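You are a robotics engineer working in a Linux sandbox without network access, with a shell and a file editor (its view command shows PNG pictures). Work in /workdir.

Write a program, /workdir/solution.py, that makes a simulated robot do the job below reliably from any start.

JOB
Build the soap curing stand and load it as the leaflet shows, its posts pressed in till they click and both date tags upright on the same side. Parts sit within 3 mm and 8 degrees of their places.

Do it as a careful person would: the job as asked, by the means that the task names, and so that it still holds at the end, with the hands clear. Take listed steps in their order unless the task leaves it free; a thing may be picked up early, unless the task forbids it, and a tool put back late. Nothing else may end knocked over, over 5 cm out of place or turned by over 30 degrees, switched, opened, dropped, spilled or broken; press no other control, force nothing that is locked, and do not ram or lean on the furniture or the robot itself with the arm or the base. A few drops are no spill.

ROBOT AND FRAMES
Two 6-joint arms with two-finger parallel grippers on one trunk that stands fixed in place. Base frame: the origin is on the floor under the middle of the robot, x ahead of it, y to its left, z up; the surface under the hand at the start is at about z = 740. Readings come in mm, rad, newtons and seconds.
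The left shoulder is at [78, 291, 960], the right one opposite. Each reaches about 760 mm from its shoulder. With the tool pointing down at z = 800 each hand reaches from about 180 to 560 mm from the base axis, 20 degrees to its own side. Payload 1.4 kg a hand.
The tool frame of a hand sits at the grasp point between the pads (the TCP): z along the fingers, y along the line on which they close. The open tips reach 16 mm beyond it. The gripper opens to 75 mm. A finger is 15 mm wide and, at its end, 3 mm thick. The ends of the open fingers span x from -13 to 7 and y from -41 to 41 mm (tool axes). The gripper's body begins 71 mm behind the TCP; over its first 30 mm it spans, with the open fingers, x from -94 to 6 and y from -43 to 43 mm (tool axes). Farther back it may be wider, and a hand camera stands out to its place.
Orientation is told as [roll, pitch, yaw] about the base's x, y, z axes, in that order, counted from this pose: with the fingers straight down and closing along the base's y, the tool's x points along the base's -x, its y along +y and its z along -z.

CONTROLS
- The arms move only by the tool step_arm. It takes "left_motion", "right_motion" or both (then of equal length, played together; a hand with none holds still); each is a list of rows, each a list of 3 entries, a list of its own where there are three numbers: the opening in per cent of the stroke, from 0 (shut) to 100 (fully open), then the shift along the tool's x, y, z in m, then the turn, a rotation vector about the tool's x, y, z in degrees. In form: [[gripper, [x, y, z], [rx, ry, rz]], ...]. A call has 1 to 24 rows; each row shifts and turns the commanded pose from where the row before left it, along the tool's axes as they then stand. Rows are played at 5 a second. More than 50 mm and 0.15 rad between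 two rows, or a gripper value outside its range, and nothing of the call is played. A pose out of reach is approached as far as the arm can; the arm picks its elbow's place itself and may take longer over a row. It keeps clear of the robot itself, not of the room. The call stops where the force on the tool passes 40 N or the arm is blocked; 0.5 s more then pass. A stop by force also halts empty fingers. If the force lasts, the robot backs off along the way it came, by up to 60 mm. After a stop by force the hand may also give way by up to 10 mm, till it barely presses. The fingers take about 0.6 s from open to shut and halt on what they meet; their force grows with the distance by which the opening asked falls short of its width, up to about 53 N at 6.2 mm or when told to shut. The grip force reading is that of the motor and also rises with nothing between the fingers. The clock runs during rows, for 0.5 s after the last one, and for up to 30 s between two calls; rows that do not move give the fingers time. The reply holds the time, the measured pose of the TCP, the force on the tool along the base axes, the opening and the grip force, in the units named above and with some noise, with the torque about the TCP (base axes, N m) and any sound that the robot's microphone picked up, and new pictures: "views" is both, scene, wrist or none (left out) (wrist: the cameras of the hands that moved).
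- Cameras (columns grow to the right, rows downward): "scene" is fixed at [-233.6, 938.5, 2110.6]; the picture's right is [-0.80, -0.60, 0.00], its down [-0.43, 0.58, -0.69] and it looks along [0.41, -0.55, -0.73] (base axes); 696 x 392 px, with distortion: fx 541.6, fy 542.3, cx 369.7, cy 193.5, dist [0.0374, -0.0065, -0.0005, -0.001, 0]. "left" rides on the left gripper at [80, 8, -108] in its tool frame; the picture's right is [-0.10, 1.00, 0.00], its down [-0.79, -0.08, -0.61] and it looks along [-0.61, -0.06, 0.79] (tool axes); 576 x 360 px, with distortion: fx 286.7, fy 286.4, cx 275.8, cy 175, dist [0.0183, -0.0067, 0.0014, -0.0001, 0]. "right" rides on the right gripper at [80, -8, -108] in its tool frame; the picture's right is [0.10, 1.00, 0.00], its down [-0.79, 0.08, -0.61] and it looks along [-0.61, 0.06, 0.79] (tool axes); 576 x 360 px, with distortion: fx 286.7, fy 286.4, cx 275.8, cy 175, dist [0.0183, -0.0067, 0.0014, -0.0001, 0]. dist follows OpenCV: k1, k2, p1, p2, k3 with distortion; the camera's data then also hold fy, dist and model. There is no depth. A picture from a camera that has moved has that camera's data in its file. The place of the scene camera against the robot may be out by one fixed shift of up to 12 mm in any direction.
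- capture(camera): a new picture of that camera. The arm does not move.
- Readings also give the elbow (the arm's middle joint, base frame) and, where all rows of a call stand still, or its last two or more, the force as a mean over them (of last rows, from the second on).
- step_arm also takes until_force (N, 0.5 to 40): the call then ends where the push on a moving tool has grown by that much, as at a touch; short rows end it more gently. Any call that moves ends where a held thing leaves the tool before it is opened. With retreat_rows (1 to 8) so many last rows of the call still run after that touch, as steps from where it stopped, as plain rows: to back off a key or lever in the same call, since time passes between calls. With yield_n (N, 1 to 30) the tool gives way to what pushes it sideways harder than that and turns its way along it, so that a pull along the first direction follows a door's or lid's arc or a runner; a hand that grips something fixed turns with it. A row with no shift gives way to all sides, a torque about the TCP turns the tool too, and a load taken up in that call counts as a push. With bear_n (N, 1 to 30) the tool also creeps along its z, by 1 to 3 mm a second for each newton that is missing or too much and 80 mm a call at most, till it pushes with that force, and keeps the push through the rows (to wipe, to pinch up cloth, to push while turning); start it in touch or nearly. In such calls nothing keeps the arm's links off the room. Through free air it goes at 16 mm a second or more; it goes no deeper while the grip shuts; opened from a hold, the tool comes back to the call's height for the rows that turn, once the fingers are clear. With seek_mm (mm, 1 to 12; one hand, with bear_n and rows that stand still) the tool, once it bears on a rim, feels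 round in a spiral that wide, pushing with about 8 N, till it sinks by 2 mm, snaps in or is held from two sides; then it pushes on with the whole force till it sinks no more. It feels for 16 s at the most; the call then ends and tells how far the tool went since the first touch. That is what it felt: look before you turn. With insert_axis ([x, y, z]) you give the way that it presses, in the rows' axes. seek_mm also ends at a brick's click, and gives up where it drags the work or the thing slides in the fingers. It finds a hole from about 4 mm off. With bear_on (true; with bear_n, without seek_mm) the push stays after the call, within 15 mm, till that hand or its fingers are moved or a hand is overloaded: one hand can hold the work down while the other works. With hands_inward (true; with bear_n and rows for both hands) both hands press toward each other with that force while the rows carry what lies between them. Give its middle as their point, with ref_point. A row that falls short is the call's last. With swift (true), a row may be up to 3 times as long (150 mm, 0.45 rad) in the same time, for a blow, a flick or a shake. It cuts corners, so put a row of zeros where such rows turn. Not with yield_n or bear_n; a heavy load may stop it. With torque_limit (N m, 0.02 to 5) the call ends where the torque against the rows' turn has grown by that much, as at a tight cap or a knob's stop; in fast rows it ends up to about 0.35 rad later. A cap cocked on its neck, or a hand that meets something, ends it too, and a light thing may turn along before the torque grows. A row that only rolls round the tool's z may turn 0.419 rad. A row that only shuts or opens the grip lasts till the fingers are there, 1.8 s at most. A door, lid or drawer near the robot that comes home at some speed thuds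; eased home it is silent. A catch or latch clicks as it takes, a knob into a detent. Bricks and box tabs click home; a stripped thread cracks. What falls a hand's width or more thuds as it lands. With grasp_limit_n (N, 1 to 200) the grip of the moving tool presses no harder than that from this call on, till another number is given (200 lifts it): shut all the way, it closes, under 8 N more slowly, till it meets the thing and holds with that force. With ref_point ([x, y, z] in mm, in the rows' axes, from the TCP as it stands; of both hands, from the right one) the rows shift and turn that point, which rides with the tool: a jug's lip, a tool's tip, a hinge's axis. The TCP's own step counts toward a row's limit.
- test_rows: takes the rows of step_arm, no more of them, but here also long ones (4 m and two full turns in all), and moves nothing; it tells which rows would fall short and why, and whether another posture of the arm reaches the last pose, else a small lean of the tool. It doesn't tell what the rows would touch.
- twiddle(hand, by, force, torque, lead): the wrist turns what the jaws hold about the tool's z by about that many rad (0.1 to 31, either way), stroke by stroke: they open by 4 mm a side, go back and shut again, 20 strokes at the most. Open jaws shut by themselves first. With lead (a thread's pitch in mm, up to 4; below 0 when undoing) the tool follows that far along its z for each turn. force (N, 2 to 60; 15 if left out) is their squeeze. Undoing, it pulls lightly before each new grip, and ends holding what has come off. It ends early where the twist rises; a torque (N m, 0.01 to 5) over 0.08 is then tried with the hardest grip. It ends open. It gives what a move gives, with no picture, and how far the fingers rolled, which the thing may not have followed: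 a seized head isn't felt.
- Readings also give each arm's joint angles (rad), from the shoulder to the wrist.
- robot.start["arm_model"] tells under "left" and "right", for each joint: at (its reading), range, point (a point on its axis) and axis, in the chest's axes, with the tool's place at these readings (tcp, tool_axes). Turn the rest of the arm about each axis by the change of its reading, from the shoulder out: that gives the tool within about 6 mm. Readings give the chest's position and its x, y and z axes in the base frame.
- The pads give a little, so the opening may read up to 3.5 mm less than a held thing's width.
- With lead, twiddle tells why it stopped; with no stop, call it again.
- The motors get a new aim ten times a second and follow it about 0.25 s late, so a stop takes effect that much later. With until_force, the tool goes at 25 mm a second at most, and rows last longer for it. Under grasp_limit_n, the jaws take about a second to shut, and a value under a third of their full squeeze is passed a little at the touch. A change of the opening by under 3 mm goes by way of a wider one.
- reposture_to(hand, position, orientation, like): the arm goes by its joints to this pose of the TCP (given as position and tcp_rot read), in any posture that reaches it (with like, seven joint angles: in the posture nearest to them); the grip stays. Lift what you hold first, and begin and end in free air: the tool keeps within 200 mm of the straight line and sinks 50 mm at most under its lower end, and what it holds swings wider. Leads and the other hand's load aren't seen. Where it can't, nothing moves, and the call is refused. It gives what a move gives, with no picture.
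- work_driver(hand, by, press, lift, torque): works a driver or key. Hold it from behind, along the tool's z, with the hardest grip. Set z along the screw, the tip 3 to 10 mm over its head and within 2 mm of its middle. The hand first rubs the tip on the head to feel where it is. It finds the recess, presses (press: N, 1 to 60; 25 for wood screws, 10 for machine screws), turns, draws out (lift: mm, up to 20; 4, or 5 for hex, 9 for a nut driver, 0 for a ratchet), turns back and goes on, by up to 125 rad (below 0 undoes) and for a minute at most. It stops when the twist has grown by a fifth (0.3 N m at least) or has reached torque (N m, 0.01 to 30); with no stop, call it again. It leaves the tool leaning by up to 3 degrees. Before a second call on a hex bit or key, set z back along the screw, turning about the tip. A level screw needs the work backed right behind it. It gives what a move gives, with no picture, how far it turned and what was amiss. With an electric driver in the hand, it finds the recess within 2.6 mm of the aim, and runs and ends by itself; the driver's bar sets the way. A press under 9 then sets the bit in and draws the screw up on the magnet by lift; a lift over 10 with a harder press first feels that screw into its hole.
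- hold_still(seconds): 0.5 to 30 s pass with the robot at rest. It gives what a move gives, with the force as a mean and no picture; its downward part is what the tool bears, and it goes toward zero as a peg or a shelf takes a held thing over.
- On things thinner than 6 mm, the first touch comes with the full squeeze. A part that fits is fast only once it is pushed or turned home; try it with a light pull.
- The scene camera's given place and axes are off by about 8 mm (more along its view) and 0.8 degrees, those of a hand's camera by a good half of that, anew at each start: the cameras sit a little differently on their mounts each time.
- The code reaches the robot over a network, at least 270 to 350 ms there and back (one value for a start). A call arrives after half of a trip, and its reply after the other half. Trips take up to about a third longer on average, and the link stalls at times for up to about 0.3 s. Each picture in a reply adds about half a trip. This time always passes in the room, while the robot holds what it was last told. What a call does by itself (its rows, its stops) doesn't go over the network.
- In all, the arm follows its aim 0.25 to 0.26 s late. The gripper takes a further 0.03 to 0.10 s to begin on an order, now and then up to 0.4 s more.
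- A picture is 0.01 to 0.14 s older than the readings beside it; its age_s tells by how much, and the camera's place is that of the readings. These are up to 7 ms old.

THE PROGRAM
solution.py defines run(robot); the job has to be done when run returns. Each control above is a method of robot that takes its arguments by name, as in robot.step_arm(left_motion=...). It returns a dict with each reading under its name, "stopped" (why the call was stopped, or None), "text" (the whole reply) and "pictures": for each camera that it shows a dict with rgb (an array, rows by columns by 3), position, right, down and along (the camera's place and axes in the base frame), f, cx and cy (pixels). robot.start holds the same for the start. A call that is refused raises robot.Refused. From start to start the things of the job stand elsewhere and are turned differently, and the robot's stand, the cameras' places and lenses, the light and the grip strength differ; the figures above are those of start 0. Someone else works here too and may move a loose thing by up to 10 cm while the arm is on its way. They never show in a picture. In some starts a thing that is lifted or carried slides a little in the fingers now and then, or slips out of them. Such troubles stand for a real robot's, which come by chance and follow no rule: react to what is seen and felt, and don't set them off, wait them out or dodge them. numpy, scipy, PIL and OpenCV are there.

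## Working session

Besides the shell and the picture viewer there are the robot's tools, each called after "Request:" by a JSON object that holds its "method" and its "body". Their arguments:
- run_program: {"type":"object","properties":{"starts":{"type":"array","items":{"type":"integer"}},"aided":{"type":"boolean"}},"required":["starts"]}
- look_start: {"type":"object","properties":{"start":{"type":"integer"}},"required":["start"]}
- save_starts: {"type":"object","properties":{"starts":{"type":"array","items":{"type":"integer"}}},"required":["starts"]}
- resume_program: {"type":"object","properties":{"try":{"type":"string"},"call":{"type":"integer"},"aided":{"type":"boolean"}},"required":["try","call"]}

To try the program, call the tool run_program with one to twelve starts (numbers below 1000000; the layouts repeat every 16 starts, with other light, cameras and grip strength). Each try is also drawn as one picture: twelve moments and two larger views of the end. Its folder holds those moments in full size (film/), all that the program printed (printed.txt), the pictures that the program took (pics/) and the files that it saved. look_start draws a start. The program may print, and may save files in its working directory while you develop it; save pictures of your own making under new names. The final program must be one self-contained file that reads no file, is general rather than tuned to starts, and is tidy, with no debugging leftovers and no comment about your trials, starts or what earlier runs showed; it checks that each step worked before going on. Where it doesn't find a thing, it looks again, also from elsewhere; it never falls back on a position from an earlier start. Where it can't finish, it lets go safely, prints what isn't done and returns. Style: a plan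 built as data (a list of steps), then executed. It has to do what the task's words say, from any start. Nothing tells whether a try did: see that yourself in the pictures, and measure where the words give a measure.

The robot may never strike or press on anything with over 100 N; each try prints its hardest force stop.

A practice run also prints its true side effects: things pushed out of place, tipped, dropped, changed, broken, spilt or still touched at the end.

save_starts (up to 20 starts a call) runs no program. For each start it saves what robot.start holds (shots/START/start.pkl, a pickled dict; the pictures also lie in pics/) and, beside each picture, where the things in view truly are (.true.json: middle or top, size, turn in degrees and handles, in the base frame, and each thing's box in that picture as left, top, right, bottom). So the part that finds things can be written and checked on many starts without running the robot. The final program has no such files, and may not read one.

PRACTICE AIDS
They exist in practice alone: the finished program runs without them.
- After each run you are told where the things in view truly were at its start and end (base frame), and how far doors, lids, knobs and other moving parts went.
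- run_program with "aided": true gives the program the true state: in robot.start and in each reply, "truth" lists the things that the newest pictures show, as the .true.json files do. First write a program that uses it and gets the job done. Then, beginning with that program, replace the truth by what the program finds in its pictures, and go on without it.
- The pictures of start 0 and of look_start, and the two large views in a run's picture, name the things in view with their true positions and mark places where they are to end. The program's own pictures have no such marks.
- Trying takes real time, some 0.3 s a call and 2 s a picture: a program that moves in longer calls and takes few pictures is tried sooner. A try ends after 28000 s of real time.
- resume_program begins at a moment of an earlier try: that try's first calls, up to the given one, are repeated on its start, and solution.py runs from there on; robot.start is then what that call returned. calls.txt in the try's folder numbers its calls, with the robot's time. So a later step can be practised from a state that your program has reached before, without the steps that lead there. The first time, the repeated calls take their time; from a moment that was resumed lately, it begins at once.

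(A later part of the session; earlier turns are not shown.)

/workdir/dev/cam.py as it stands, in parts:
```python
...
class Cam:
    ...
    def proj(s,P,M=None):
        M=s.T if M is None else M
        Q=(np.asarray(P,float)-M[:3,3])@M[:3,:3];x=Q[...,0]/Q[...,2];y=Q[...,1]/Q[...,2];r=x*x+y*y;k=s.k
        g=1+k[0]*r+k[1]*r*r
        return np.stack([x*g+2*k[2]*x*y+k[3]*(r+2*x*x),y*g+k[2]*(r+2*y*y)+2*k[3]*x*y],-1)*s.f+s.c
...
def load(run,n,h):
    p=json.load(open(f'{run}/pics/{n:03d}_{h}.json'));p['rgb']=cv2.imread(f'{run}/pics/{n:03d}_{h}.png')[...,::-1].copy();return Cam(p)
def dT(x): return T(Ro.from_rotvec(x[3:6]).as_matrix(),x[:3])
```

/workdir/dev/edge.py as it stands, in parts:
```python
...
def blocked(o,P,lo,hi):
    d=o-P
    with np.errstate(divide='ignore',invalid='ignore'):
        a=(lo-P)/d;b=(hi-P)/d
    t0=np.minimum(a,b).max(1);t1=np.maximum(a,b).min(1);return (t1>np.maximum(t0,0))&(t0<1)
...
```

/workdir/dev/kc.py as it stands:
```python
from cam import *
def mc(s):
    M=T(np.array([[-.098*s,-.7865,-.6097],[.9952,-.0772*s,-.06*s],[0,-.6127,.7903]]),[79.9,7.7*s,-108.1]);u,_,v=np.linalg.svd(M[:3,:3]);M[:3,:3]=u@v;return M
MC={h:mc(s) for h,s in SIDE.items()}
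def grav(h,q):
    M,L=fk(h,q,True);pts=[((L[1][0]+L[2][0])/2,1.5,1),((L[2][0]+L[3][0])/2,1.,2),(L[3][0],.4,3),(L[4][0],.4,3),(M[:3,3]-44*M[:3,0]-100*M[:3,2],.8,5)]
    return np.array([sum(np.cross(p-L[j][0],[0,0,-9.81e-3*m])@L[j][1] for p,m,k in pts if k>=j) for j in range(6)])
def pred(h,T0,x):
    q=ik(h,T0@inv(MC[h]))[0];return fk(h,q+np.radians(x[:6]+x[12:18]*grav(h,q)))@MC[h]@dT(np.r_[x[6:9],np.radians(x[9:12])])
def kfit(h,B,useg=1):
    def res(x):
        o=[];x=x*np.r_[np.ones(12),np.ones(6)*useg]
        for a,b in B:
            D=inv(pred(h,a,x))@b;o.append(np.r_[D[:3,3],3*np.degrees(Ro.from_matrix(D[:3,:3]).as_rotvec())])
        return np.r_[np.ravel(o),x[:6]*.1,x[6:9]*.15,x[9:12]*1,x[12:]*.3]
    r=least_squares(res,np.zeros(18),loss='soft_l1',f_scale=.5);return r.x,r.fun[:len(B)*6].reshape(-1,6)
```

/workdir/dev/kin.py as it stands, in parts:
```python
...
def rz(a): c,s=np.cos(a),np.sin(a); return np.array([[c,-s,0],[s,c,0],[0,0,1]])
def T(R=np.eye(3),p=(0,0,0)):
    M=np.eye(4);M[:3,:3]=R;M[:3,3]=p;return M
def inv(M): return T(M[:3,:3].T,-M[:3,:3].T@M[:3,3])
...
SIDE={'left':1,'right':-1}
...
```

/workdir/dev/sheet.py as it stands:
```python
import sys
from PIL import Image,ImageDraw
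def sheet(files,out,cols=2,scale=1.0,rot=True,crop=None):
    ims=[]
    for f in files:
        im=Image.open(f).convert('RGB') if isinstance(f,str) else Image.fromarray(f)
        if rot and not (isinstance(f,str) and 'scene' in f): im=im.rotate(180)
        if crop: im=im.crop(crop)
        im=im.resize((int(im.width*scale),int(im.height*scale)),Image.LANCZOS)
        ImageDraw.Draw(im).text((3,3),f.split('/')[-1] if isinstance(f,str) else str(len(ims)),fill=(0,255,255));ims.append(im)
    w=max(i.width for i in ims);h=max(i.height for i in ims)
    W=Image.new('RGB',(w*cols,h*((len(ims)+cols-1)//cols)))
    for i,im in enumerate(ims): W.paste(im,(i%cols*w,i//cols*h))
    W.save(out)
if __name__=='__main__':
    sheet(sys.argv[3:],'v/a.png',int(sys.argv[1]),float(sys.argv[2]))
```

Request:
{"method": "run_program", "body": {"starts": [0,7,11,14], "aided": true}}

```text
start 0: the program ran to its end; ended at 185 s after 83 calls; force stops 0; side effects: none; picture: runs/005_start0/film.png
truly, at the start (base frame, mm): curing stand base middle [536.0, -72.0, 761.0], turned -90.0 degrees; upper deck middle [396.0, -72.0, 775.0], turned -90.0 degrees; fresh charcoal soap middle [398.0, -339.0, 771.0], turned 89.0 degrees; fresh clay soap middle [553.0, 154.0, 771.0], turned 106.0 degrees; fresh charcoal soap middle [725.0, -335.0, 765.0], turned 139.0 degrees; fresh clay soap middle [368.0, 386.0, 768.0], turned -18.0 degrees; fresh charcoal soap middle [692.0, 231.0, 765.0], turned 63.0 degrees; fresh clay soap middle [387.0, -520.0, 765.0], turned -85.0 degrees; fresh rose soap middle [430.0, 229.0, 771.0], turned 135.0 degrees; fresh honey soap middle [517.0, -306.0, 771.0], turned 156.0 degrees; fresh rose soap middle [544.0, 402.0, 765.0],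 turned 72.0 degrees; fresh honey soap middle [521.0, -475.0, 771.0], turned 178.0 degrees; fresh rose soap middle [504.0, 246.0, 771.0], turned 168.0 degrees; fresh honey soap middle [418.0, -279.0, 771.0], turned -98.0 degrees; blue date tag middle [348.0, -422.0, 766.0], turned -90.0 degrees; orange date tag middle [348.0, -332.0, 766.0], turned -90.0 degrees
truly, at the end (base frame, mm): curing stand base middle [536.0, -72.0, 761.0], turned -90.0 degrees; upper deck middle [396.0, -72.0, 775.0], turned -90.0 degrees; fresh charcoal soap middle [398.0, -339.0, 771.0], turned 89.0 degrees; fresh clay soap middle [553.0, 154.0, 771.0], turned 106.0 degrees; fresh charcoal soap middle [725.0, -335.0, 765.0], turned 139.0 degrees; fresh clay soap middle [368.0, 386.0, 768.0], turned -18.0 degrees; fresh charcoal soap middle [692.0, 231.0, 765.0], turned 63.0 degrees; fresh clay soap middle [387.0, -520.0, 765.0], turned -85.0 degrees; fresh rose soap middle [430.0, 229.0, 771.0], turned 135.0 degrees; fresh honey soap middle [517.0, -306.0, 771.0], turned 156.0 degrees; fresh rose soap middle [544.0, 402.0, 765.0], turned 72.0 degrees; fresh honey soap middle [521.0, -475.0, 771.0], turned 178.0 degrees; fresh rose soap middle [504.0, 246.0, 771.0], turned 168.0 degrees; fresh honey soap middle [418.0, -279.0, 771.0], turned -98.0 degrees; blue date tag middle [348.0, -422.0, 766.0], turned -90.0 degrees; orange date tag middle [348.0, -332.0, 766.0], turned -90.0 degrees
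.4 None
 left t 132.2 dt 1.1 tgt [396.2  56.7 990. ] err [-0.4 -0.3 -2.5] [0.3 0.  0.3] F [0.8, -0.8, -0.9] w 0.1 40.2 None
rep left t 133.5 dt 1.9 tgt [411.2  71.7 975. ] err [-1.   1.   1.3] [-0.3  0.1 -0. ] F [-3.3, 1.7, -0.7] w 0.1 40.3 None
 left t 135.5 dt 3.0 tgt [339.6 132.3 932.2] err [-0.1 -1.  -0.3] [-0.2  0.3 -0.3] F [1.9, -0.2, -0.4] w 0.1 40.0 None
 left t 138.1 dt 3.4 tgt [ 346.5 -109.5  916.8] err [-0.7  1.9  1.7] [ 0.5 -0.1  0.2] F [-4.0, 5.3, -0.8] w 0.1 39.9 None
 left t 140.2 dt 2.9 tgt [352.4 -75.  918.9] err [-0.2  0.7 -2.1] [-0.2  0.2 -0.3] F [2.5, -4.0, 1.0] w 0.1 40.1 None
 left t 142.7 dt 3.3 tgt [417.4  70.7 920.2] err [-0.4 -0.9  0.4] [-0.  -0.2 -0.2] F [-0.2, -0.4, -0.6] w 0.1 40.2 None
 left t 145.3 dt 4.0 tgt [509.1 184.4 954.8] err [ 0.7  0.2 -0.3] [-0.3 -0.   0.3] F [-5.9, 1.4, -2.5] w 0.1 40.0 None
 left t 148.5 dt 4.1 tgt [ 393.1 -100.   912.4] err [-1.5  1.   0. ] [0.6 0.4 0.1] F [-1.8, 3.6, 0.1] w 0.1 40.2 None
 left t 151.5 dt 3.6 tgt [335.5 -48.3 928.9] err [ 0.3  0.3 -2. ] [ 0.2 -0.3  0.4] F [3.4, -2.8, 0.4] w 0.1 40.3 None
 left t 152.7 dt 1.7 tgt [350.5 -33.3 943.9] err [-0.6  1.5 -3.4] [ 0.2 -0.3 -0.1] F [0.0, -0.4, -2.4] w 0.1 40.6 None
rep left t 154.0 dt 2.3 tgt [335.5 -48.3 928.9] err [-1.   0.8 -0.2] [ 0.1 -0.1  0.3] F [-0.1, 0.4, 0.4] w 0.1 40.9 None
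 left t 155.2 dt 1.3 tgt [320.5 -63.3 943.9] err [-0.3 -0.8 -0.4] [0.2 0.1 0.2] F [-2.6, 3.2, -1.6] w 0.1 40.5 None
rep left t 156.4 dt 2.2 tgt [335.5 -48.3 928.9] err [-0.5 -0.1  1.2] [ 0.1 -0.1 -0.1] F [0.1, 0.2, 0.8] w 0.1 40.3 None
 left t 160.5 dt 4.6 tgt [376.6 -13.6 971.7] err [-1.2 -0.6 -1.9] [ 0.4  0.2 -0.1] F [3.8, -4.3, 2.1] w 0.1 40.0 None
 left t 162.9 dt 2.2 tgt [330.  78. 960.] err [-0.2  0.2 -0.3] [-0.   0.6  0.4] F [2.6, -1.5, 0.7] w 0.1 39.9 None
 left t 166.3 dt 2.1 tgt [380. 130. 990.] err [ 0.8  0.5 -0.8] [-0.4  0.3  0.1] F [-2.2, 0.1, -2.1] w 0.1 40.4 None
 right t 169.2 dt 1.9 tgt [ 400. -110.  900.] err [-0.5 -1.3  0.8] [-0.1 -0.4 -0.1] F [-2.4, -2.3, 1.3] w 74.8 0.1 None
 right t 173.4 dt 4.0 tgt [ 400. -110.  900.] err [-1.4 -0.8 -0.8] [-0.4  0.2  0.1] F [0.9, 0.4, -0.3] w 74.8 0.0 None
 right t 179.3 dt 5.1 tgt [ 400. -110.  900.] err [-0.3 -0.5 -0.4] [ 0.3 -0.1 -0.6] F [2.9, 1.8, -0.3] w 74.8 0.1 None
 right t 182.9 dt 3.1 tgt [ 400. -110.  900.] err [ 0.4 -0.7  0.9] [ 0.  -0.1  0.2] F [-2.4, -2.0, -0.2] w 74.8 0.2 None
 left t 184.4 dt 2.6 tgt [400. 100. 930.] err [-0.4  1.6  0.4] [-0.2  0.1  0.1] F [-0.4, -0.9, 0.7] w 0.1 40.5 None

start 7: the program ran to its end; ended at 181 s after 83 calls; force stops 0; side effects: none; picture: runs/005_start7/film.png
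truly, at the start (base frame, mm): curing stand base middle [486.0, -122.0, 761.0], turned -90.0 degrees; upper deck middle [346.0, -122.0, 775.0], turned -90.0 degrees; fresh charcoal soap middle [519.0, -590.0, 765.0], turned 53.0 degrees; fresh clay soap middle [419.0, 292.0, 771.0], turned 170.0 degrees; fresh charcoal soap middle [386.0, -357.0, 771.0], turned -90.0 degrees; fresh clay soap middle [345.0, 399.0, 765.0], turned -153.0 degrees; fresh charcoal soap middle [500.0, 220.0, 771.0], turned -72.0 degrees; fresh clay soap middle [488.0, -340.0, 771.0], turned -67.0 degrees; fresh rose soap middle [497.0, 289.0, 771.0], turned 70.0 degrees; fresh honey soap middle [564.0, -410.0, 769.0], turned 67.0 degrees; fresh rose soap middle [624.0, 253.0, 765.0], turned -62.0 degrees; fresh honey soap middle [473.0, -469.0, 771.0], turned -59.0 degrees; fresh rose soap middle [565.0, 146.0, 765.0], turned 3.0 degrees; fresh honey soap middle [318.0, -544.0, 771.0], turned 94.0 degrees; blue date tag middle [298.0, -472.0, 766.0], turned -90.0 degrees; orange date tag middle [298.0, -382.0, 766.0], turned -90.0 degrees
truly, at the end (base frame, mm): curing stand base middle [486.0, -122.0, 761.0], turned -90.0 degrees; upper deck middle [346.0, -122.0, 775.0], turned -90.0 degrees; fresh charcoal soap middle [519.0, -590.0, 765.0], turned 53.0 degrees; fresh clay soap middle [419.0, 292.0, 771.0], turned 170.0 degrees; fresh charcoal soap middle [386.0, -357.0, 771.0], turned -90.0 degrees; fresh clay soap middle [345.0, 399.0, 765.0], turned -153.0 degrees; fresh charcoal soap middle [500.0, 220.0, 771.0], turned -72.0 degrees; fresh clay soap middle [488.0, -340.0, 771.0], turned -67.0 degrees; fresh rose soap middle [497.0, 289.0, 771.0], turned 70.0 degrees;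 fresh honey soap middle [564.0, -410.0, 769.0], turned 67.0 degrees; fresh rose soap middle [624.0, 253.0, 765.0], turned -62.0 degrees; fresh honey soap middle [473.0, -469.0, 771.0], turned -59.0 degrees; fresh rose soap middle [565.0, 146.0, 765.0], turned 3.0 degrees; fresh honey soap middle [318.0, -544.0, 771.0], turned 94.0 degrees; blue date tag middle [298.0, -472.0, 766.0], turned -90.0 degrees; orange date tag middle [298.0, -382.0, 766.0], turned -90.0 degrees
7] w 0.4 41.3 None
 left t 130.5 dt 1.0 tgt [260.4   4.1 935.7] err [-0.2 -1.6 -0.8] [ 0.1 -0.3  0.4] F [-1.6, 2.8, -0.9] w 0.4 41.1 None
rep left t 131.7 dt 2.1 tgt [275.4  19.1 920.7] err [-1.2 -0.8 -1.1] [ 0.3  0.2 -0.2] F [2.3, -3.7, 1.4] w 0.4 40.8 None
 left t 134.0 dt 3.4 tgt [297.3 -33.2 913.9] err [ 0.1  1.7 -0.1] [-0.3  0.5  0.2] F [-3.3, 4.1, -0.9] w 0.4 40.9 None
 left t 136.4 dt 3.4 tgt [378.4 -26.9 900.3] err [-0.3  0.5 -1.6] [ 0.2  0.7 -0.4] F [1.0, -1.3, -1.4] w 0.4 41.1 None
 left t 138.6 dt 3.1 tgt [357.3 -61.4 898.8] err [ 0.3 -1.   1.5] [ 0.4 -0.4  0.4] F [-1.7, 2.4, -0.4] w 0.4 41.0 None
 left t 141.7 dt 4.0 tgt [306.2 -38.9 937.4] err [0.5 0.5 0.8] [-0.3 -0.3  0.5] F [-3.1, 3.0, -0.4] w 0.4 41.1 None
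 left t 144.3 dt 3.1 tgt [337.7  96.4 917.2] err [-0.2  0.3 -0.3] [-0.5  0.4 -0. ] F [1.6, -1.2, 0.5] w 0.4 40.8 None
 left t 146.0 dt 2.4 tgt [321.4  29.2 904.5] err [-1.3 -0.6  1.3] [0.3 0.  0.5] F [0.7, 0.1, 2.2] w 0.4 41.0 None
 left t 149.2 dt 3.9 tgt [358.9  57.4 949. ] err [-0.2  0.1  0.4] [-0.3  0.2 -0.5] F [-3.0, 1.2, -1.1] w 0.4 41.4 None
 left t 150.3 dt 1.1 tgt [373.9  72.4 964. ] err [-0.4  0.2 -0.1] [-0.5  0.3 -0.3] F [-3.7, 2.3, -1.8] w 0.4 40.9 None
rep left t 151.5 dt 2.6 tgt [358.9  57.4 949. ] err [-0.3  0.5 -1. ] [0.  0.4 0.2] F [2.8, -0.7, 1.4] w 0.4 41.1 None
 left t 152.7 dt 1.1 tgt [343.9  42.4 964. ] err [-0.1 -1.5 -2.1] [-0.   0.1  0.3] F [-1.7, 1.5, -1.9] w 0.4 41.0 None
rep left t 154.0 dt 2.3 tgt [358.9  57.4 949. ] err [-0.4 -0.2  1.8] [-0.3  0.3 -0.4] F [-0.6, -0.5, 0.6] w 0.4 41.6 None
 left t 155.9 dt 2.8 tgt [312.2 108.5 973.8] err [ 0.4 -0.6 -0.7] [ 0.2 -0.1  0.4] F [-2.4, 1.0, -1.1] w 0.4 41.6 None
 left t 159.1 dt 2.9 tgt [330.  28. 960.] err [ 0.3 -0.9  0.2] [ 0.6 -0.2  0.5] F [-1.4, 2.7, -2.1] w 0.4 41.1 None
 left t 162.6 dt 3.9 tgt [380. 130. 990.] err [ 0.3 -0.4 -0.1] [-0.3  0.1  0.2] F [-1.7, -0.5, -0.9] w 0.4 41.8 None
 right t 165.4 dt 2.7 tgt [ 400. -110.  900.] err [-4.4 -4.1 -3. ] [ 0.1 -0.6 -0.6] F [-2.8, -1.7, -1.4] w 75.0 0.1 None
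 right t 169.6 dt 3.3 tgt [ 400. -110.  900.] err [-4.8 -3.6 -3.5] [0.1 0.1 0.3] F [-0.2, 0.2, -0.4] w 75.0 0.0 None
 right t 175.4 dt 3.8 tgt [ 400. -110.  900.] err [-5.2 -5.1 -5.3] [-0.1 -0.1 -0.4] F [2.4, 0.6, 0.1] w 75.0 0.2 None
 right t 178.9 dt 2.7 tgt [ 400. -110.  900.] err [-4.3 -3.8 -3.3] [-0.1 -0.4  0.3] F [-0.8, -0.7, 0.3] w 75.0 0.0 None
 left t 180.3 dt 2.9 tgt [400. 100. 930.] err [1.3 1.1 0. ] [-0.3  0.1  0.3] F [0.5, 0.7, 0.1] w 0.4 41.2 None

start 11: the program ran to its end; ended at 186 s after 83 calls; force stops 0; side effects: none; picture: runs/005_start11/film.png
truly, at the start (base frame, mm): curing stand base middle [486.0, -22.0, 761.0], turned -90.0 degrees; upper deck middle [346.0, -22.0, 775.0], turned -90.0 degrees; fresh charcoal soap middle [278.0, -474.0, 769.0], turned 146.0 degrees; fresh clay soap middle [485.0, 207.0, 771.0], turned 133.0 degrees; fresh charcoal soap middle [533.0, -264.0, 771.0], turned 112.0 degrees; fresh clay soap middle [371.0, 333.0, 771.0], turned 104.0 degrees; fresh charcoal soap middle [421.0, 424.0, 765.0], turned -92.0 degrees; fresh clay soap middle [354.0, -443.0, 771.0], turned 28.0 degrees; fresh rose soap middle [514.0, 348.0, 771.0], turned -43.0 degrees; fresh honey soap middle [617.0, -463.0, 765.0], turned 30.0 degrees; fresh rose soap middle [526.0, 427.0, 769.0], turned 127.0 degrees; fresh honey soap middle [372.0, -332.0, 771.0], turned 170.0 degrees; fresh rose soap middle [314.0, 486.0, 765.0], turned 134.0 degrees; fresh honey soap middle [457.0, -361.0, 771.0], turned -40.0 degrees; blue date tag middle [298.0, -372.0, 766.0], turned -90.0 degrees; orange date tag middle [298.0, -282.0, 766.0], turned -90.0 degrees
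truly, at the end (base frame, mm): curing stand base middle [486.0, -22.0, 761.0], turned -90.0 degrees; upper deck middle [346.0, -22.0, 775.0], turned -90.0 degrees; fresh charcoal soap middle [278.0, -474.0, 769.0], turned 146.0 degrees; fresh clay soap middle [485.0, 207.0, 771.0], turned 133.0 degrees; fresh charcoal soap middle [533.0, -264.0, 771.0], turned 112.0 degrees; fresh clay soap middle [371.0, 333.0, 771.0], turned 104.0 degrees; fresh charcoal soap middle [421.0, 424.0, 765.0], turned -92.0 degrees; fresh clay soap middle [354.0, -443.0, 771.0], turned 28.0 degrees; fresh rose soap middle [514.0, 348.0, 771.0], turned -43.0 degrees; fresh honey soap middle [617.0, -463.0, 765.0], turned 30.0 degrees; fresh rose soap middle [526.0, 427.0, 769.0], turned 127.0 degrees; fresh honey soap middle [372.0, -332.0, 771.0], turned 170.0 degrees; fresh rose soap middle [314.0, 486.0, 765.0], turned 134.0 degrees; fresh honey soap middle [457.0, -361.0, 771.0], turned -40.0 degrees; blue date tag middle [298.0, -372.0, 766.0], turned -90.0 degrees; orange date tag middle [298.0, -282.0, 766.0], turned -90.0 degrees
.4] w 0.0 43.3 None
 left t 134.9 dt 1.1 tgt [343.9 142.4 964. ] err [ 1.1  0.1 -1.9] [-0.  -0.1  0.2] F [2.3, -1.1, 0.5] w 0.0 42.8 None
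rep left t 136.1 dt 2.3 tgt [358.9 157.4 949. ] err [-0.1 -0.6  0.3] [-0.  -0.2 -0.2] F [-1.9, 0.1, 0.2] w 0.0 43.7 None
 left t 138.7 dt 3.3 tgt [329.4 -30.9 908. ] err [-0.7  0.9 -0.7] [0.4 0.3 0.1] F [-1.2, 1.4, -0.7] w 0.0 43.2 None
 left t 142.5 dt 4.4 tgt [387.2   2.9 927.8] err [0.6 1.7 1.4] [-0.2 -0.6  0.3] F [-3.2, 2.4, -0.7] w 0.0 43.3 None
 left t 145.1 dt 3.5 tgt [346.9 -10.3 923.9] err [-1.3  0.5 -1.2] [-0.3  0.6 -0.2] F [2.4, -3.3, 0.9] w 0.0 43.0 None
 left t 147.7 dt 3.7 tgt [383.  121.7 975. ] err [ 0.5 -0.4 -0.2] [-0.3 -0.1 -0.5] F [-1.4, 1.4, -2.3] w 0.0 43.6 None
 left t 150.3 dt 3.9 tgt [469.9 151.7 908. ] err [-0.1  1.3 -0.1] [-0.2  0.4 -0.2] F [-3.7, 1.5, 0.2] w 0.0 43.7 None
 left t 152.2 dt 2.6 tgt [401.9  78.1 966.9] err [ 1.2 -1.7  1.2] [ 0.  -0.3  0.3] F [2.4, -0.6, 1.8] w 0.0 43.4 None
 left t 154.2 dt 2.9 tgt [324.  182.3 932.2] err [-1.2  1.   0.2] [-0.2  0.2 -0.1] F [0.3, -0.3, 0.1] w 0.0 43.3 None
 left t 155.5 dt 1.1 tgt [339.  197.3 947.2] err [-0.8  0.5  0.3] [-0.5  0.  -0.2] F [-2.9, -0.3, -1.8] w 0.0 43.6 None
rep left t 156.7 dt 2.4 tgt [324.  182.3 932.2] err [-1.4  0.   1.7] [ 0.1 -0.2  0. ] F [2.2, -0.1, 1.7] w 0.0 44.0 None
 left t 157.9 dt 1.5 tgt [309.  167.3 947.2] err [-0.7 -0.3  0.8] [ 0.1 -0.4  0.3] F [1.2, -0.6, 0.3] w 0.0 43.2 None
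rep left t 159.2 dt 1.8 tgt [324.  182.3 932.2] err [-0.7  1.8  0.8] [-0.3  0.2 -0.3] F [-0.5, 0.2, 0.9] w 0.0 43.7 None
 left t 161.8 dt 3.5 tgt [329.7 -59.5 916.8] err [ 0.4  0.7 -1. ] [ 0.3 -0.   0.3] F [-2.7, 2.4, -0.7] w 0.0 43.3 None
 left t 164.0 dt 1.7 tgt [330. 128. 960.] err [ 0.2 -0.6 -0.5] [-0.  -0.   0.4] F [2.6, -1.2, 0.0] w 0.0 43.4 None
 left t 167.4 dt 2.2 tgt [380. 130. 990.] err [0.5 0.4 1.3] [-0.8 -0.  -0.2] F [-2.5, -0.2, -0.9] w 0.0 43.3 None
 right t 170.2 dt 3.8 tgt [ 400. -110.  900.] err [-2.6  1.9 -1.6] [ 0.1 -0.3 -0.1] F [-4.0, -2.1, -0.5] w 75.0 0.0 None
 right t 174.4 dt 3.7 tgt [ 400. -110.  900.] err [-1.6 -1.4 -0.8] [-0.3  0.2  0.5] F [-1.8, -0.8, -1.2] w 75.0 0.1 None
 right t 180.3 dt 5.4 tgt [ 400. -110.  900.] err [-2.1 -0.2 -0.6] [ 0.5  0.1 -0.7] F [1.3, 2.2, 0.3] w 75.0 0.0 None
 right t 183.9 dt 3.1 tgt [ 400. -110.  900.] err [-0.8  0.7  0.2] [0.  0.  0.2] F [-4.0, -1.8, 0.0] w 75.0 0.0 None
 left t 185.3 dt 2.6 tgt [400. 100. 930.] err [0.7 1.5 2.1] [-0.6  0.6  0.2] F [-0.3, -0.5, 1.0] w 0.0 43.4 None

start 14: the program ran to its end; ended at 181 s after 83 calls; force stops 0; side effects: none; picture: runs/005_start14/film.png
truly, at the start (base frame, mm): curing stand base middle [486.0, -22.0, 761.0], turned -90.0 degrees; upper deck middle [346.0, -22.0, 775.0], turned -90.0 degrees; fresh charcoal soap middle [461.0, -470.0, 769.0], turned -163.0 degrees; fresh clay soap middle [555.0, 347.0, 770.0], turned 129.0 degrees; fresh charcoal soap middle [612.0, -451.0, 765.0], turned -14.0 degrees; fresh clay soap middle [386.0, 275.0, 771.0], turned -90.0 degrees; fresh charcoal soap middle [390.0, 413.0, 771.0], turned 22.0 degrees; fresh clay soap middle [405.0, -343.0, 771.0], turned -81.0 degrees; fresh rose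 soap middle [452.0, 430.0, 769.0], turned 162.0 degrees; fresh honey soap middle [367.0, -491.0, 751.0], turned -107.0 degrees; fresh rose soap middle [530.0, 255.0, 771.0], turned 177.0 degrees; fresh honey soap middle [665.0, -306.0, 765.0], turned 70.0 degrees; fresh rose soap middle [427.0, 343.0, 771.0], turned -85.0 degrees; fresh honey soap middle [503.0, -361.0, 771.0], turned 155.0 degrees; blue date tag middle [298.0, -372.0, 766.0], turned -90.0 degrees; orange date tag middle [298.0, -282.0, 766.0], turned -90.0 degrees
truly, at the end (base frame, mm): curing stand base middle [486.0, -22.0, 761.0], turned -90.0 degrees; upper deck middle [346.0, -22.0, 775.0], turned -90.0 degrees; fresh charcoal soap middle [461.0, -470.0, 769.0], turned -163.0 degrees; fresh charcoal soap middle [612.0, -451.0, 765.0], turned -14.0 degrees; fresh clay soap middle [386.0, 275.0, 771.0], turned -90.0 degrees; fresh clay soap middle [405.0, -343.0, 771.0], turned -81.0 degrees; fresh rose soap middle [452.0, 430.0, 769.0], turned 162.0 degrees; fresh honey soap middle [367.0, -491.0, 751.0], turned -107.0 degrees; fresh rose soap middle [530.0, 255.0, 771.0], turned 177.0 degrees; fresh honey soap middle [665.0, -306.0, 765.0], turned 70.0 degrees; fresh rose soap middle [427.0, 343.0, 771.0], turned -85.0 degrees; fresh honey soap middle [503.0, -361.0, 771.0], turned 155.0 degrees; blue date tag middle [298.0, -372.0, 766.0], turned -90.0 degrees; orange date tag middle [298.0, -282.0, 766.0], turned -90.0 degrees; corner post middle [298.0, 363.0, 802.0], turned -90.0 degrees; corner post middle [298.0, 311.0, 802.0], turned -90.0 degrees
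0, 0.3] w 0.0 44.4 None
 left t 131.9 dt 1.1 tgt [343.9 142.4 964. ] err [ 0.7  0.3 -1.4] [-0.2 -0.3  0.4] F [3.0, -0.2, 1.0] w 0.0 44.0 None
rep left t 133.2 dt 2.2 tgt [358.9 157.4 949. ] err [-2.2  0.4  1.8] [-0.2 -0.2 -0.2] F [-1.0, -0.4, 0.7] w 0.0 44.0 None
 left t 135.7 dt 3.4 tgt [329.4 -30.9 908. ] err [-1.5  1.1  0.7] [0.4 0.  0.1] F [-0.2, 1.3, 0.9] w 0.0 44.0 None
 left t 139.4 dt 4.3 tgt [387.2   2.9 927.8] err [0.5 2.3 0.3] [ 0.6 -0.6  0.4] F [0.5, -1.2, 1.3] w 0.0 44.5 None
 left t 142.0 dt 3.2 tgt [346.9 -10.3 923.9] err [-1.9 -0.1 -0.4] [-0.1  0.2 -0.3] F [1.9, -3.1, 0.7] w 0.0 44.0 None
 left t 144.6 dt 2.9 tgt [383.  121.7 975. ] err [-1.   0.5  0.5] [-0.2 -0.2 -0.1] F [0.6, -1.3, -0.5] w 0.0 44.0 None
 left t 147.1 dt 3.7 tgt [469.9 151.7 908. ] err [-0.2  1.3 -0. ] [-0.5  0.4 -0.1] F [-5.2, 1.0, -1.0] w 0.0 44.2 None
 left t 148.8 dt 2.7 tgt [401.9  78.1 966.9] err [ 0.8  0.8 -1.1] [-0.1 -0.4  0.2] F [-1.6, 0.6, -1.1] w 0.0 44.1 None
 left t 150.8 dt 3.0 tgt [324.  182.3 932.2] err [ 0.5 -0.4 -0.1] [-0.1  0.6  0.3] F [2.6, 0.3, -0.1] w 0.0 43.8 None
 left t 151.9 dt 1.3 tgt [339.  197.3 947.2] err [0.5 0.9 1.9] [-0.4  0.3  0.1] F [-2.8, 0.3, -0.3] w 0.0 43.7 None
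rep left t 153.2 dt 1.9 tgt [324.  182.3 932.2] err [-0.2  0.5  3. ] [0.3 0.1 0.3] F [2.8, 0.4, 1.2] w 0.0 44.4 None
 left t 154.3 dt 1.5 tgt [309.  167.3 947.2] err [ 1.  -0.4  2.2] [-0.  -0.1  0.5] F [1.5, -0.1, -0.1] w 0.0 44.5 None
rep left t 155.5 dt 2.0 tgt [324.  182.3 932.2] err [-2.   2.1  1.1] [-0.2  0.5 -0.2] F [-1.9, -0.1, 0.0] w 0.0 44.1 None
 left t 158.1 dt 3.4 tgt [329.7 -59.5 916.8] err [-1.3 -0.6  0.6] [ 0.3 -0.5  0.4] F [-2.9, 4.2, -2.0] w 0.0 44.2 None
 left t 160.2 dt 2.2 tgt [330. 128. 960.] err [ 0.  -2.6 -0.5] [ 0.  -0.3  0.2] F [0.1, 0.6, 0.1] w 0.0 44.6 None
 left t 163.6 dt 3.2 tgt [380. 130. 990.] err [0.2 1.5 1.3] [-0.5  0.2  0.1] F [-2.6, 0.1, -0.9] w 0.0 44.1 None
 right t 166.4 dt 3.5 tgt [ 400. -110.  900.] err [-1.4 -0.4  0.7] [-0.  -0.4 -0.5] F [-3.8, -1.2, -0.4] w 74.9 0.1 None
 right t 170.4 dt 3.4 tgt [ 400. -110.  900.] err [-1.6 -0.8  0. ] [-0.3  0.1  0.3] F [2.8, 2.4, -0.5] w 74.9 0.0 None
 right t 176.3 dt 5.2 tgt [ 400. -110.  900.] err [-2.1 -0.3  0.1] [ 0.2 -0.  -0.3] F [3.3, 0.7, 0.3] w 74.9 0.1 None
 right t 179.8 dt 2.7 tgt [ 400. -110.  900.] err [-0.4 -0.2  2.1] [-0.1 -0.   0.1] F [-4.2, -1.9, 0.1] w 74.9 0.0 None
 left t 181.2 dt 1.7 tgt [400. 100. 930.] err [-0.3  2.5  2.2] [-0.6  0.5  0.3] F [-0.4, 0.3, 2.0] w 0.0 43.9 None
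```

```bash
cd /workdir; for d in runs/00[5-8]*; do echo $d; stat -c '%y %n' $d/solution.py $d/log.pkl $d/film.png; awk '{for(i=1;i<NF;i++) if($i=="dt") s+=$(i+1)} END{print s}' $d/printed.txt; done
```

```text
runs/005_start0
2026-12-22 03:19:11.008438268 +0000 runs/005_start0/solution.py
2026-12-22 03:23:14.711452823 +0000 runs/005_start0/log.pkl
1970-01-01 00:00:00.000000000 +0000 runs/005_start0/film.png
238.1
runs/005_start11
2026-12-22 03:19:12.809528421 +0000 runs/005_start11/solution.py
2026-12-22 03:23:17.495452925 +0000 runs/005_start11/log.pkl
1970-01-01 00:00:00.000000000 +0000 runs/005_start11/film.png
239.3
runs/005_start14
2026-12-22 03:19:11.535238147 +0000 runs/005_start14/solution.py
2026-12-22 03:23:07.287452552 +0000 runs/005_start14/log.pkl
1970-01-01 00:00:00.000000000 +0000 runs/005_start14/film.png
230.8
runs/005_start7
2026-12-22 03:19:14.299816692 +0000 runs/005_start7/solution.py
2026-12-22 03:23:00.355452298 +0000 runs/005_start7/log.pkl
1970-01-01 00:00:00.000000000 +0000 runs/005_start7/film.png
221
```

```bash
cd /workdir; python3 - <<'E'
import pickle,sys
sys.path.insert(0,'dev')
from sheet import sheet
st,log=pickle.load(open('runs/005_start14/log.pkl','rb'))
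for l in log:
    for t in l[3].get('truth',[]):
        if 'post' in t['name']: p=t
print(p)
for s in (0,7,11,14):
    st,log=pickle.load(open(f'runs/005_start{s}/log.pkl','rb'))
    for i,l in enumerate(log):
        x=[a for a in l[3]['text'].split('\n') if not a.startswith(('left','right','chest','time'))]
        if x: print(s,i,x)
st,log=pickle.load(open('runs/005_start0/log.pkl','rb'))
sheet([l[3]['pictures']['left']['rgb'] for l in log if 'left' in l[3]['pictures']][-4:],'v/a.png',2,1.3)
E
grep right runs/005_start7/printed.txt | cut -c1-100 | awk 'NR>24'
```

```text
{'name': 'corner post', 'centre': [298.0, 363.0, 802.0], 'size': [18.0, 18.0, 107.0], 'yaw': -90.0, 'tilt': 0, 'foot_top_z': [748.0, 855.0]}
0 76 ['taken']
0 78 ['taken']
0 80 ['taken']
7 76 ['taken']
7 78 ['taken']
7 80 ['taken']
11 76 ['taken']
11 78 ['taken']
11 80 ['taken']
14 76 ['taken']
14 78 ['taken']
14 80 ['taken']
 right t 62.2 dt 3.8 tgt [ 446.6 -391.   964.5] err [-1.3 -1.1  1.5] [ 0.3  0.4 -0.2] F [-4.2, 3.0, 
 right t 65.0 dt 3.6 tgt [ 287.9 -156.8  929.5] err [-0.7 -0.6  0.6] [-0.2 -0.2 -0.4] F [-2.8, -1.6,
 right t 67.4 dt 3.1 tgt [ 298.1 -210.   938.9] err [-0.4 -1.4 -0.2] [ 0.2 -0.5 -0.4] F [0.4, 0.0, 0
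 right t 69.8 dt 2.9 tgt [ 296.6 -135.7  924.7] err [-2.2  0.7  0.5] [-0.2 -0.2  0.1] F [-3.4, -1.0,
 right t 71.5 dt 2.6 tgt [ 410.8 -158.   927.5] err [-0.5 -0.9  1.7] [0.5 0.1 0.3] F [-3.3, -1.5, -0
 right t 75.3 dt 4.3 tgt [417.4  11.9 962.5] err [-2.2 -0.   0.7] [-0.3  0.2 -0.1] F [-3.1, -3.6, -1
 right t 76.6 dt 1.6 tgt [432.4  26.9 977.5] err [-4.8 -3.2 -2.7] [-0.3  0.2 -0.1] F [-3.8, -5.8, -2
rep right t 77.8 dt 1.6 tgt [417.4  11.9 962.5] err [-5.1 -3.4 -3.5] [ 0.2  0.2 -0.3] F [2.9, 3.3, 1
 right t 79.0 dt 0.8 tgt [402.4  -3.1 977.5] err [-5.6 -3.6 -4.4] [ 0.2  0.2 -0.4] F [3.0, 3.3, 2.2]
rep right t 80.2 dt 1.6 tgt [417.4  11.9 962.5] err [-5.4 -3.2 -2.5] [-0.3  0.2 -0.2] F [-4.0, -4.6,
 right t 82.8 dt 3.6 tgt [ 460.4 -170.4  913.8] err [-4.1 -5.2 -4.2] [-0.1 -0.3 -0.6] F [3.1, 0.9, 0
 right t 86.5 dt 3.9 tgt [ 330. -272.  960.] err [-3.6 -4.  -4.9] [ 0.  -0.3  0.2] F [0.6, 0.8, 1.0]
 right t 88.3 dt 1.6 tgt [ 300. -420.  990.] err [-5.6 -4.3 -4.5] [-0.  -0.2  0.3] F [2.3, -1.1, 1.7
 right t 165.4 dt 2.7 tgt [ 400. -110.  900.] err [-4.4 -4.1 -3. ] [ 0.1 -0.6 -0.6] F [-2.8, -1.7, -
 right t 169.6 dt 3.3 tgt [ 400. -110.  900.] err [-4.8 -3.6 -3.5] [0.1 0.1 0.3] F [-0.2, 0.2, -0.4]
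 right t 175.4 dt 3.8 tgt [ 400. -110.  900.] err [-5.2 -5.1 -5.3] [-0.1 -0.1 -0.4] F [2.4, 0.6, 0.1
 right t 178.9 dt 2.7 tgt [ 400. -110.  900.] err [-4.3 -3.8 -3.3] [-0.1 -0.4  0.3] F [-0.8, -0.7, 0
```

View /workdir/v/a.png

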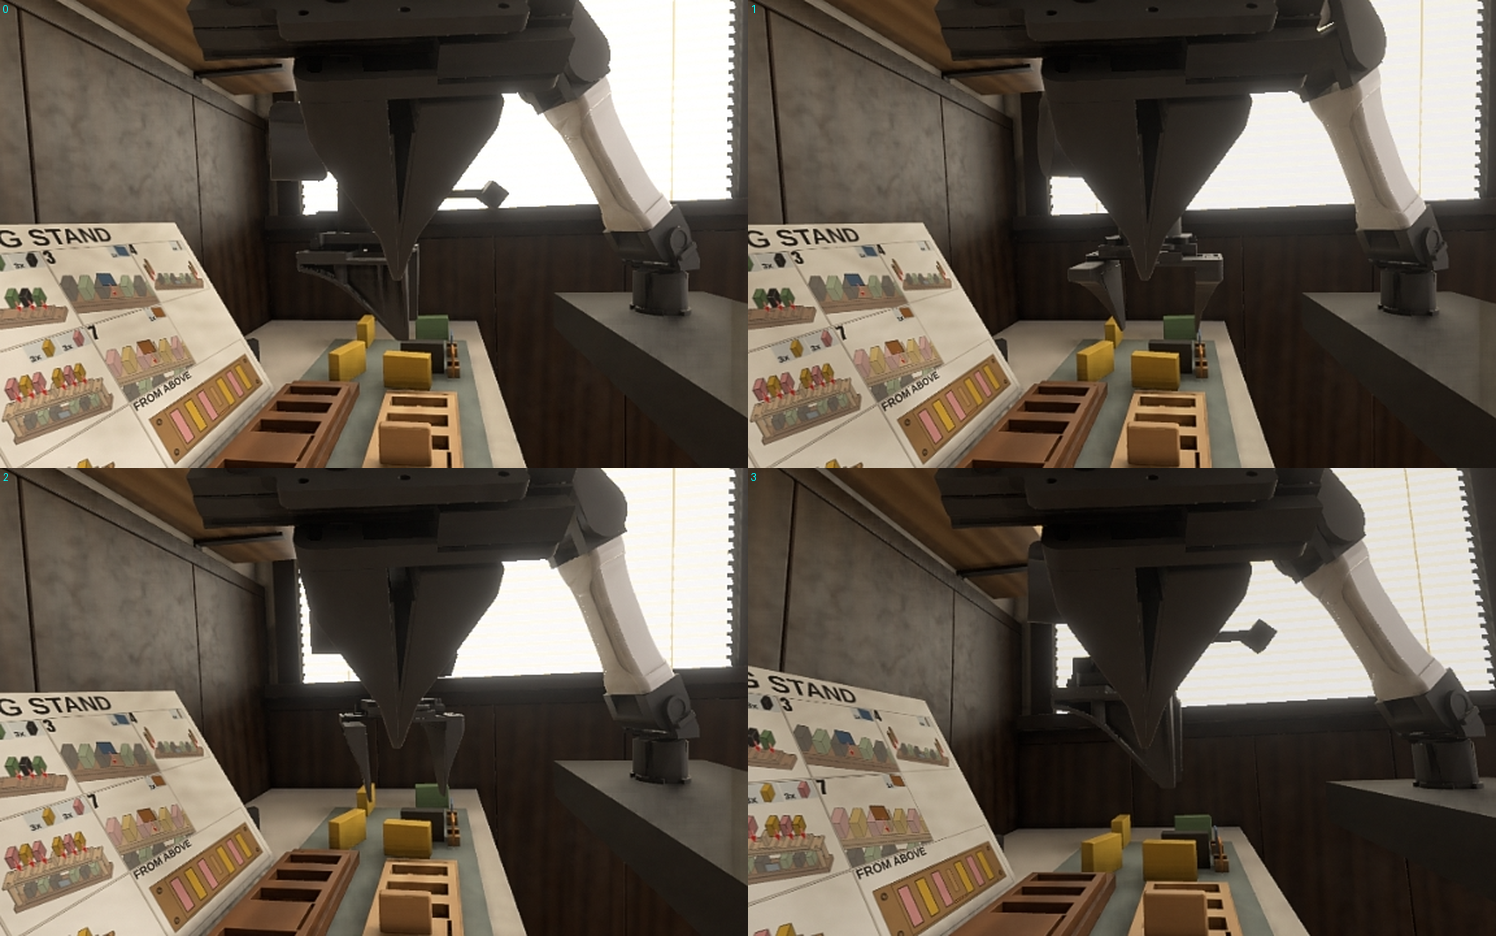

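```bash
cd /workdir; cat > dev/reg2.py <<'E'
from cam import *
from kc import *
from edge import blocked,draw
from sheet import sheet
X,Y,Z=np.eye(3)
def line(a,b,n1,n2,step):
    a,b=np.array(a,float),np.array(b,float);L=np.linalg.norm(b-a);n=max(1,int(L/step));g=min(1.5/L,.5);s=g+(np.arange(n)+.5)/n*(1-2*g)
    return np.c_[a+(b-a)*s[:,None],np.tile(np.r_[n1,n2],(n,1))]
def box_edges(c,half,step):
    E=[];I=np.eye(3)
    for k in range(3):
        i,j=(k+1)%3,(k+2)%3
        for a in (-1,1):
            for b in (-1,1):
                m=np.array(c)+a*half[i]*I[i]+b*half[j]*I[j];E.append(line(m-half[k]*I[k],m+half[k]*I[k],a*I[i],b*I[j],step))
    return np.vstack(E)
def rim(x,y,z,a,b,step):
    return np.vstack([line((x+s*a,y-b,z),(x+s*a,y+b,z),Z,-s*X,step) for s in (-1,1)]+[line((x-a,y+s*b,z),(x+a,y+s*b,z),Z,-s*Y,step*1.4) for s in (-1,1)])
def ring(x,y,z,r,n=12):
    a=np.arange(n)*2*np.pi/n;d=np.c_[np.cos(a),np.sin(a),0*a];return np.c_[[x,y,z]+r*d,np.tile(Z,(n,1)),-d]
PY=[121.1,78.6,36.05,-36.05,-78.6,-121.1]
def tray(deck):
    h,t=(8,20) if deck else (18,30)
    rims=np.vstack([rim(0,y,t,36.3,12.3,5) for y in PY]+[rim(-36.1,0,t,2.1,21,4)]+[ring(a*34,b*162.1,h,6 if deck else 5.4) for a in (-1,1) for b in (-1,1)])
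    boxes=[((0,0,h/2),(50,178,h/2)),((0,0,t/2),(46,141,t/2))]
    out=np.vstack([box_edges(c,s,8) for c,s in boxes])
    if deck: boxes.append(((0,0,39),(25,5,19)))
    return rims,out,boxes
TR=[tray(0),tray(1)]
def samples(c,M,k,others=()):
    rims,out,boxes=TR[k];o=(inv(M)@c.T)[:3,3]
    v=o-out[:,:3];f1=(v*out[:,3:6]).sum(1)>0;f2=(v*out[:,6:]).sum(1)>0;sil=out[f1!=f2].copy();sw=f2[f1!=f2];sil[sw]=sil[sw][:,[0,1,2,6,7,8,3,4,5]]
    keep=np.ones(len(sil),bool)
    for cc,s in boxes:
        keep&=~blocked(sil[:,:3]+(sil[:,:3]-o),sil[:,:3],np.array(cc)-s+.3,np.array(cc)+s-.3)
    sil=sil[keep];E=np.vstack([rims,sil]);kind=np.r_[np.zeros(len(rims),int),np.ones(len(sil),int)];ok=np.ones(len(E),bool)
    for cc,s in boxes: ok&=~blocked(o,E[:,:3],np.array(cc)-s+.3,np.array(cc)+s-.3)
    R=M[:3,:3];E=np.c_[E[:,:3]@R.T+M[:3,3],E[:,3:6]@R.T,E[:,6:]@R.T];uv=c.proj(E[:,:3]);Q=(E[:,:3]-c.T[:3,3])@c.T[:3,:3]
    ok&=(Q[:,2]>30)&(abs(Q[:,0])<1.2*Q[:,2])&(abs(Q[:,1])<.8*Q[:,2])
    return E[ok],kind[ok]
def inview(uv): return (uv[:,0]>3)&(uv[:,0]<572)&(uv[:,1]>3)&(uv[:,1]<270)&~((uv[:,1]>125)&(abs(uv[:,0]-279)<22+(uv[:,1]-135)*.62))
def nrm(c,E,M=None):
    uv=c.proj(E[:,:3],M);t=c.proj(E[:,:3]+np.cross(E[:,3:6],E[:,6:])*.5,M)-uv;n=t[:,::-1]*[-1,1];n/=np.linalg.norm(n,axis=1)[:,None]+1e-9
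    return uv,n*np.sign(((c.proj(E[:,:3]+E[:,6:]*.5,M)-uv)*n).sum(1)+1e-9)[:,None]
def prep(c):
    if not hasattr(c,'im'):
        c.im=cv2.GaussianBlur(c.rgb.astype(np.float32),(0,0),.6);L=np.log(c.im+10);c.ch=[L[...,0],L[...,0]-L[...,2]]
def match(c,uv,n,kind,r):
    s=np.arange(-r-1,r+1.01,.5,dtype=np.float32);t=n[:,::-1]*[1,-1];acc=0
    for k in (-1.3,0,1.3):
        Q=(uv[:,None]+n[:,None]*s[None,:,None]+k*t[:,None]).astype(np.float32);acc=acc+cv2.remap(c.im,Q[...,0],Q[...,1],cv2.INTER_LINEAR,borderMode=cv2.BORDER_REPLICATE)/3
    L=np.log(acc+10);ch=L[...,0]-L[...,2]*kind[:,None]
    sg=ch[:,:-4]-ch[:,4:];g=np.linalg.norm(acc[:,2:]-acc[:,:-2],axis=2)
    pk=(g[:,1:-1]>=g[:,:-2])&(g[:,1:-1]>g[:,2:]);s=s[2:-2]
    sc=np.where(pk,np.sqrt(sg.clip(0,.5))*np.exp(-.5*(s/(r*.8))**2),0);i=sc.argmax(1);k=np.arange(len(i))
    a,b,d=g[k,i],g[k,i+1],g[k,i+2];off=s[i]+.25*(a-d)/np.minimum(a-2*b+d,-1e-6)
    return off.clip(-r,r),np.where(sc.max(1)>0,sg[k,i],0)
def allsamples(c,Ms):
    S=[samples(c,M,k) for k,M in enumerate(Ms)];return np.vstack([s[0] for s in S]),np.concatenate([s[1] for s in S])
def refine(c,Ms,rs=(8,6,4,3,2,2)):
    prep(c);T0=c.T.copy();x=np.zeros(6)
    for r in rs:
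        E,kind=allsamples(c,Ms);uv,n=nrm(c,E);v=inview(uv);E,kind,uv,n=E[v],kind[v],uv[v],n[v]
        if len(E)<30: return 0,0,0,None
        off,g=match(c,uv,n,kind,r);J=np.zeros((len(E),6))
        for k in range(6):
            e=np.zeros(6);e[k]=.01 if k<3 else 1e-4;J[:,k]=((c.proj(E[:,:3],c.T@dT(e))-uv)*n).sum(1)/e[k]
        w0=np.clip((g-.02)/.1,0,1);dx=np.zeros(6)
        for it in range(4):
            w=w0/(1+((off-J@dx)/(r/(2+it)))**2);H=(J*w[:,None]).T@J;dx=np.linalg.solve(H+np.diag([.003]*3+[30]*3),J.T@(w*off))
        c.T=c.T@dT(dx)
    e=off-J@dx;return (w0*np.exp(-.5*(e/.5)**2)).sum(),len(E),np.median(abs(e[w0>.5])) if (w0>.5).any() else 9,H
def coarse(c,Ms,R=48,top=6):
    prep(c);G=[]
    for ch in c.ch:
        gx=cv2.Sobel(ch,-1,1,0)/4;gy=cv2.Sobel(ch,-1,0,1)/4
        for a in np.arange(12)*np.pi/6:
            g=(-(gx*np.cos(a)+gy*np.sin(a))-abs(gx*np.sin(a)-gy*np.cos(a))-.02).clip(0,.12);G.append(cv2.GaussianBlur(cv2.dilate(g,np.ones((5,5))),(0,0),1.5))
    G=np.pad(np.array(G),((0,0),(4,4),(4,4)));E,kind=allsamples(c,Ms);E,kind=E[::3],kind[::3];res=[];r=np.arange(-6,7,3)
    for ax in np.arange(-R,R+1,16):
      for ay in np.arange(-R,R+1,16):
        for az in np.radians([-6,-4,-2,0,2,4,6]):
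            piv=np.array([0,0,0.]);M=c.T@dT(np.array([0,0,0,ax/287,ay/287,az]));uv,n=nrm(c,E,M);v=inview(uv);b=np.round(np.arctan2(n[v,1],n[v,0])/np.pi*6).astype(int)%12+12*kind[v];u=np.round(uv[v]).astype(int).clip(3,[572,356])+4
            S=G[b[:,None,None],u[:,1,None,None]+r[None,:,None],u[:,0,None,None]+r[None,None,:]].sum(0);j,i=np.unravel_index(S.argmax(),S.shape)
            res.append((S.max(),M@dT(np.array([0,0,0,r[j]/287,-r[i]/287,0]))))
    res.sort(key=lambda a:-a[0]);best=None
    for s,M in res[:top]:
        c.T=M;e=refine(c,Ms,(10,8,6,4,3,2,2))
        if best is None or e[0]>best[0][0]: best=(e,c.T)
    c.T=best[1];return best[0]
if __name__=='__main__':
    import time
    out={}
    for s in (0,7,11,14):
        st,log=pickle.load(open(f'runs/005_start{s}/log.pkl','rb'));tr={t['name']:t for t in st['truth']}
        Ms=[T(rz(np.radians(tr[n]['yaw']+90)),tr[n]['centre'][:2]+[746]) for n in ('curing stand base','upper deck')]
        for h in SIDE:
            L=[l for l in log if h in l[3]['pictures']][:29];D=[];t=time.time()
            for l in L:
                c=Cam(l[3]['pictures'][h]);e=coarse(c,Ms);D.append(dict(T0=c.T0,T=c.T,e=e,q=np.delete(l[3][h+'_joint angles'],2),F=l[3][h+'_contact_force'],tq=l[3][h+'_ft_torque'],cmd=l[4][h],tag=l[1]))
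            out[s,h]=D;print(s,h,round(time.time()-t),' '.join('%.2f'%(d['e'][0]/max(1,d['e'][1])) for d in D))
    pickle.dump(out,open('v/cal.pkl','wb'))
E
python3 dev/reg2.py
```

```text
0 left 8 0.91 0.84 0.85 0.91 0.87 0.93 0.83 0.79 0.79 0.79 0.85 0.90 0.85 0.84 0.89 0.90 0.90 0.90 0.90 0.86 0.89 0.86 0.88 0.86 0.88 0.87 0.88 0.89 0.90
0 right 8 0.91 0.89 0.84 0.93 0.92 0.90 0.90 0.89 0.90 0.89 0.86 0.80 0.91 0.90 0.86 0.91 0.93 0.93 0.94 0.93 0.92 0.86 0.92 0.90 0.87 0.85 0.87 0.86 0.89
7 left 9 0.87 0.90 0.85 0.92 0.84 0.87 0.92 0.81 0.80 0.82 0.81 0.89 0.84 0.88 0.83 0.91 0.86 0.87 0.87 0.82 0.82 0.89 0.90 0.87 0.84 0.84 0.87 0.85 0.89
7 right 9 0.90 0.88 0.86 0.85 0.87 0.87 0.88 0.83 0.85 0.83 0.88 0.87 0.89 0.76 0.83 0.92 0.86 0.87 0.88 0.88 0.84 0.90 0.88 0.90 0.81 0.86 0.85 0.85 0.87
11 left 9 0.93 0.88 0.86 0.86 0.92 0.90 0.86 0.90 0.89 0.91 0.79 0.84 0.78 0.89 0.91 0.85 0.89 0.88 0.88 0.91 0.86 0.88 0.87 0.86 0.87 0.84 0.86 0.85 0.91
11 right 9 0.89 0.82 0.80 0.84 0.82 0.89 0.79 0.85 0.85 0.85 0.89 0.81 0.83 0.85 0.86 0.87 0.79 0.78 0.78 0.87 0.91 0.87 0.87 0.83 0.87 0.87 0.86 0.88 0.84
14 left 9 0.91 0.92 0.92 0.88 0.91 0.88 0.85 0.91 0.90 0.90 0.82 0.88 0.80 0.88 0.90 0.87 0.90 0.90 0.91 0.89 0.85 0.90 0.86 0.88 0.89 0.91 0.89 0.90 0.91
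14 right 9 0.91 0.90 0.91 0.89 0.92 0.88 0.87 0.88 0.87 0.88 0.92 0.92 0.89 0.93 0.91 0.92 0.88 0.88 0.88 0.85 0.86 0.94 0.91 0.91 0.92 0.93 0.93 0.93 0.88
```

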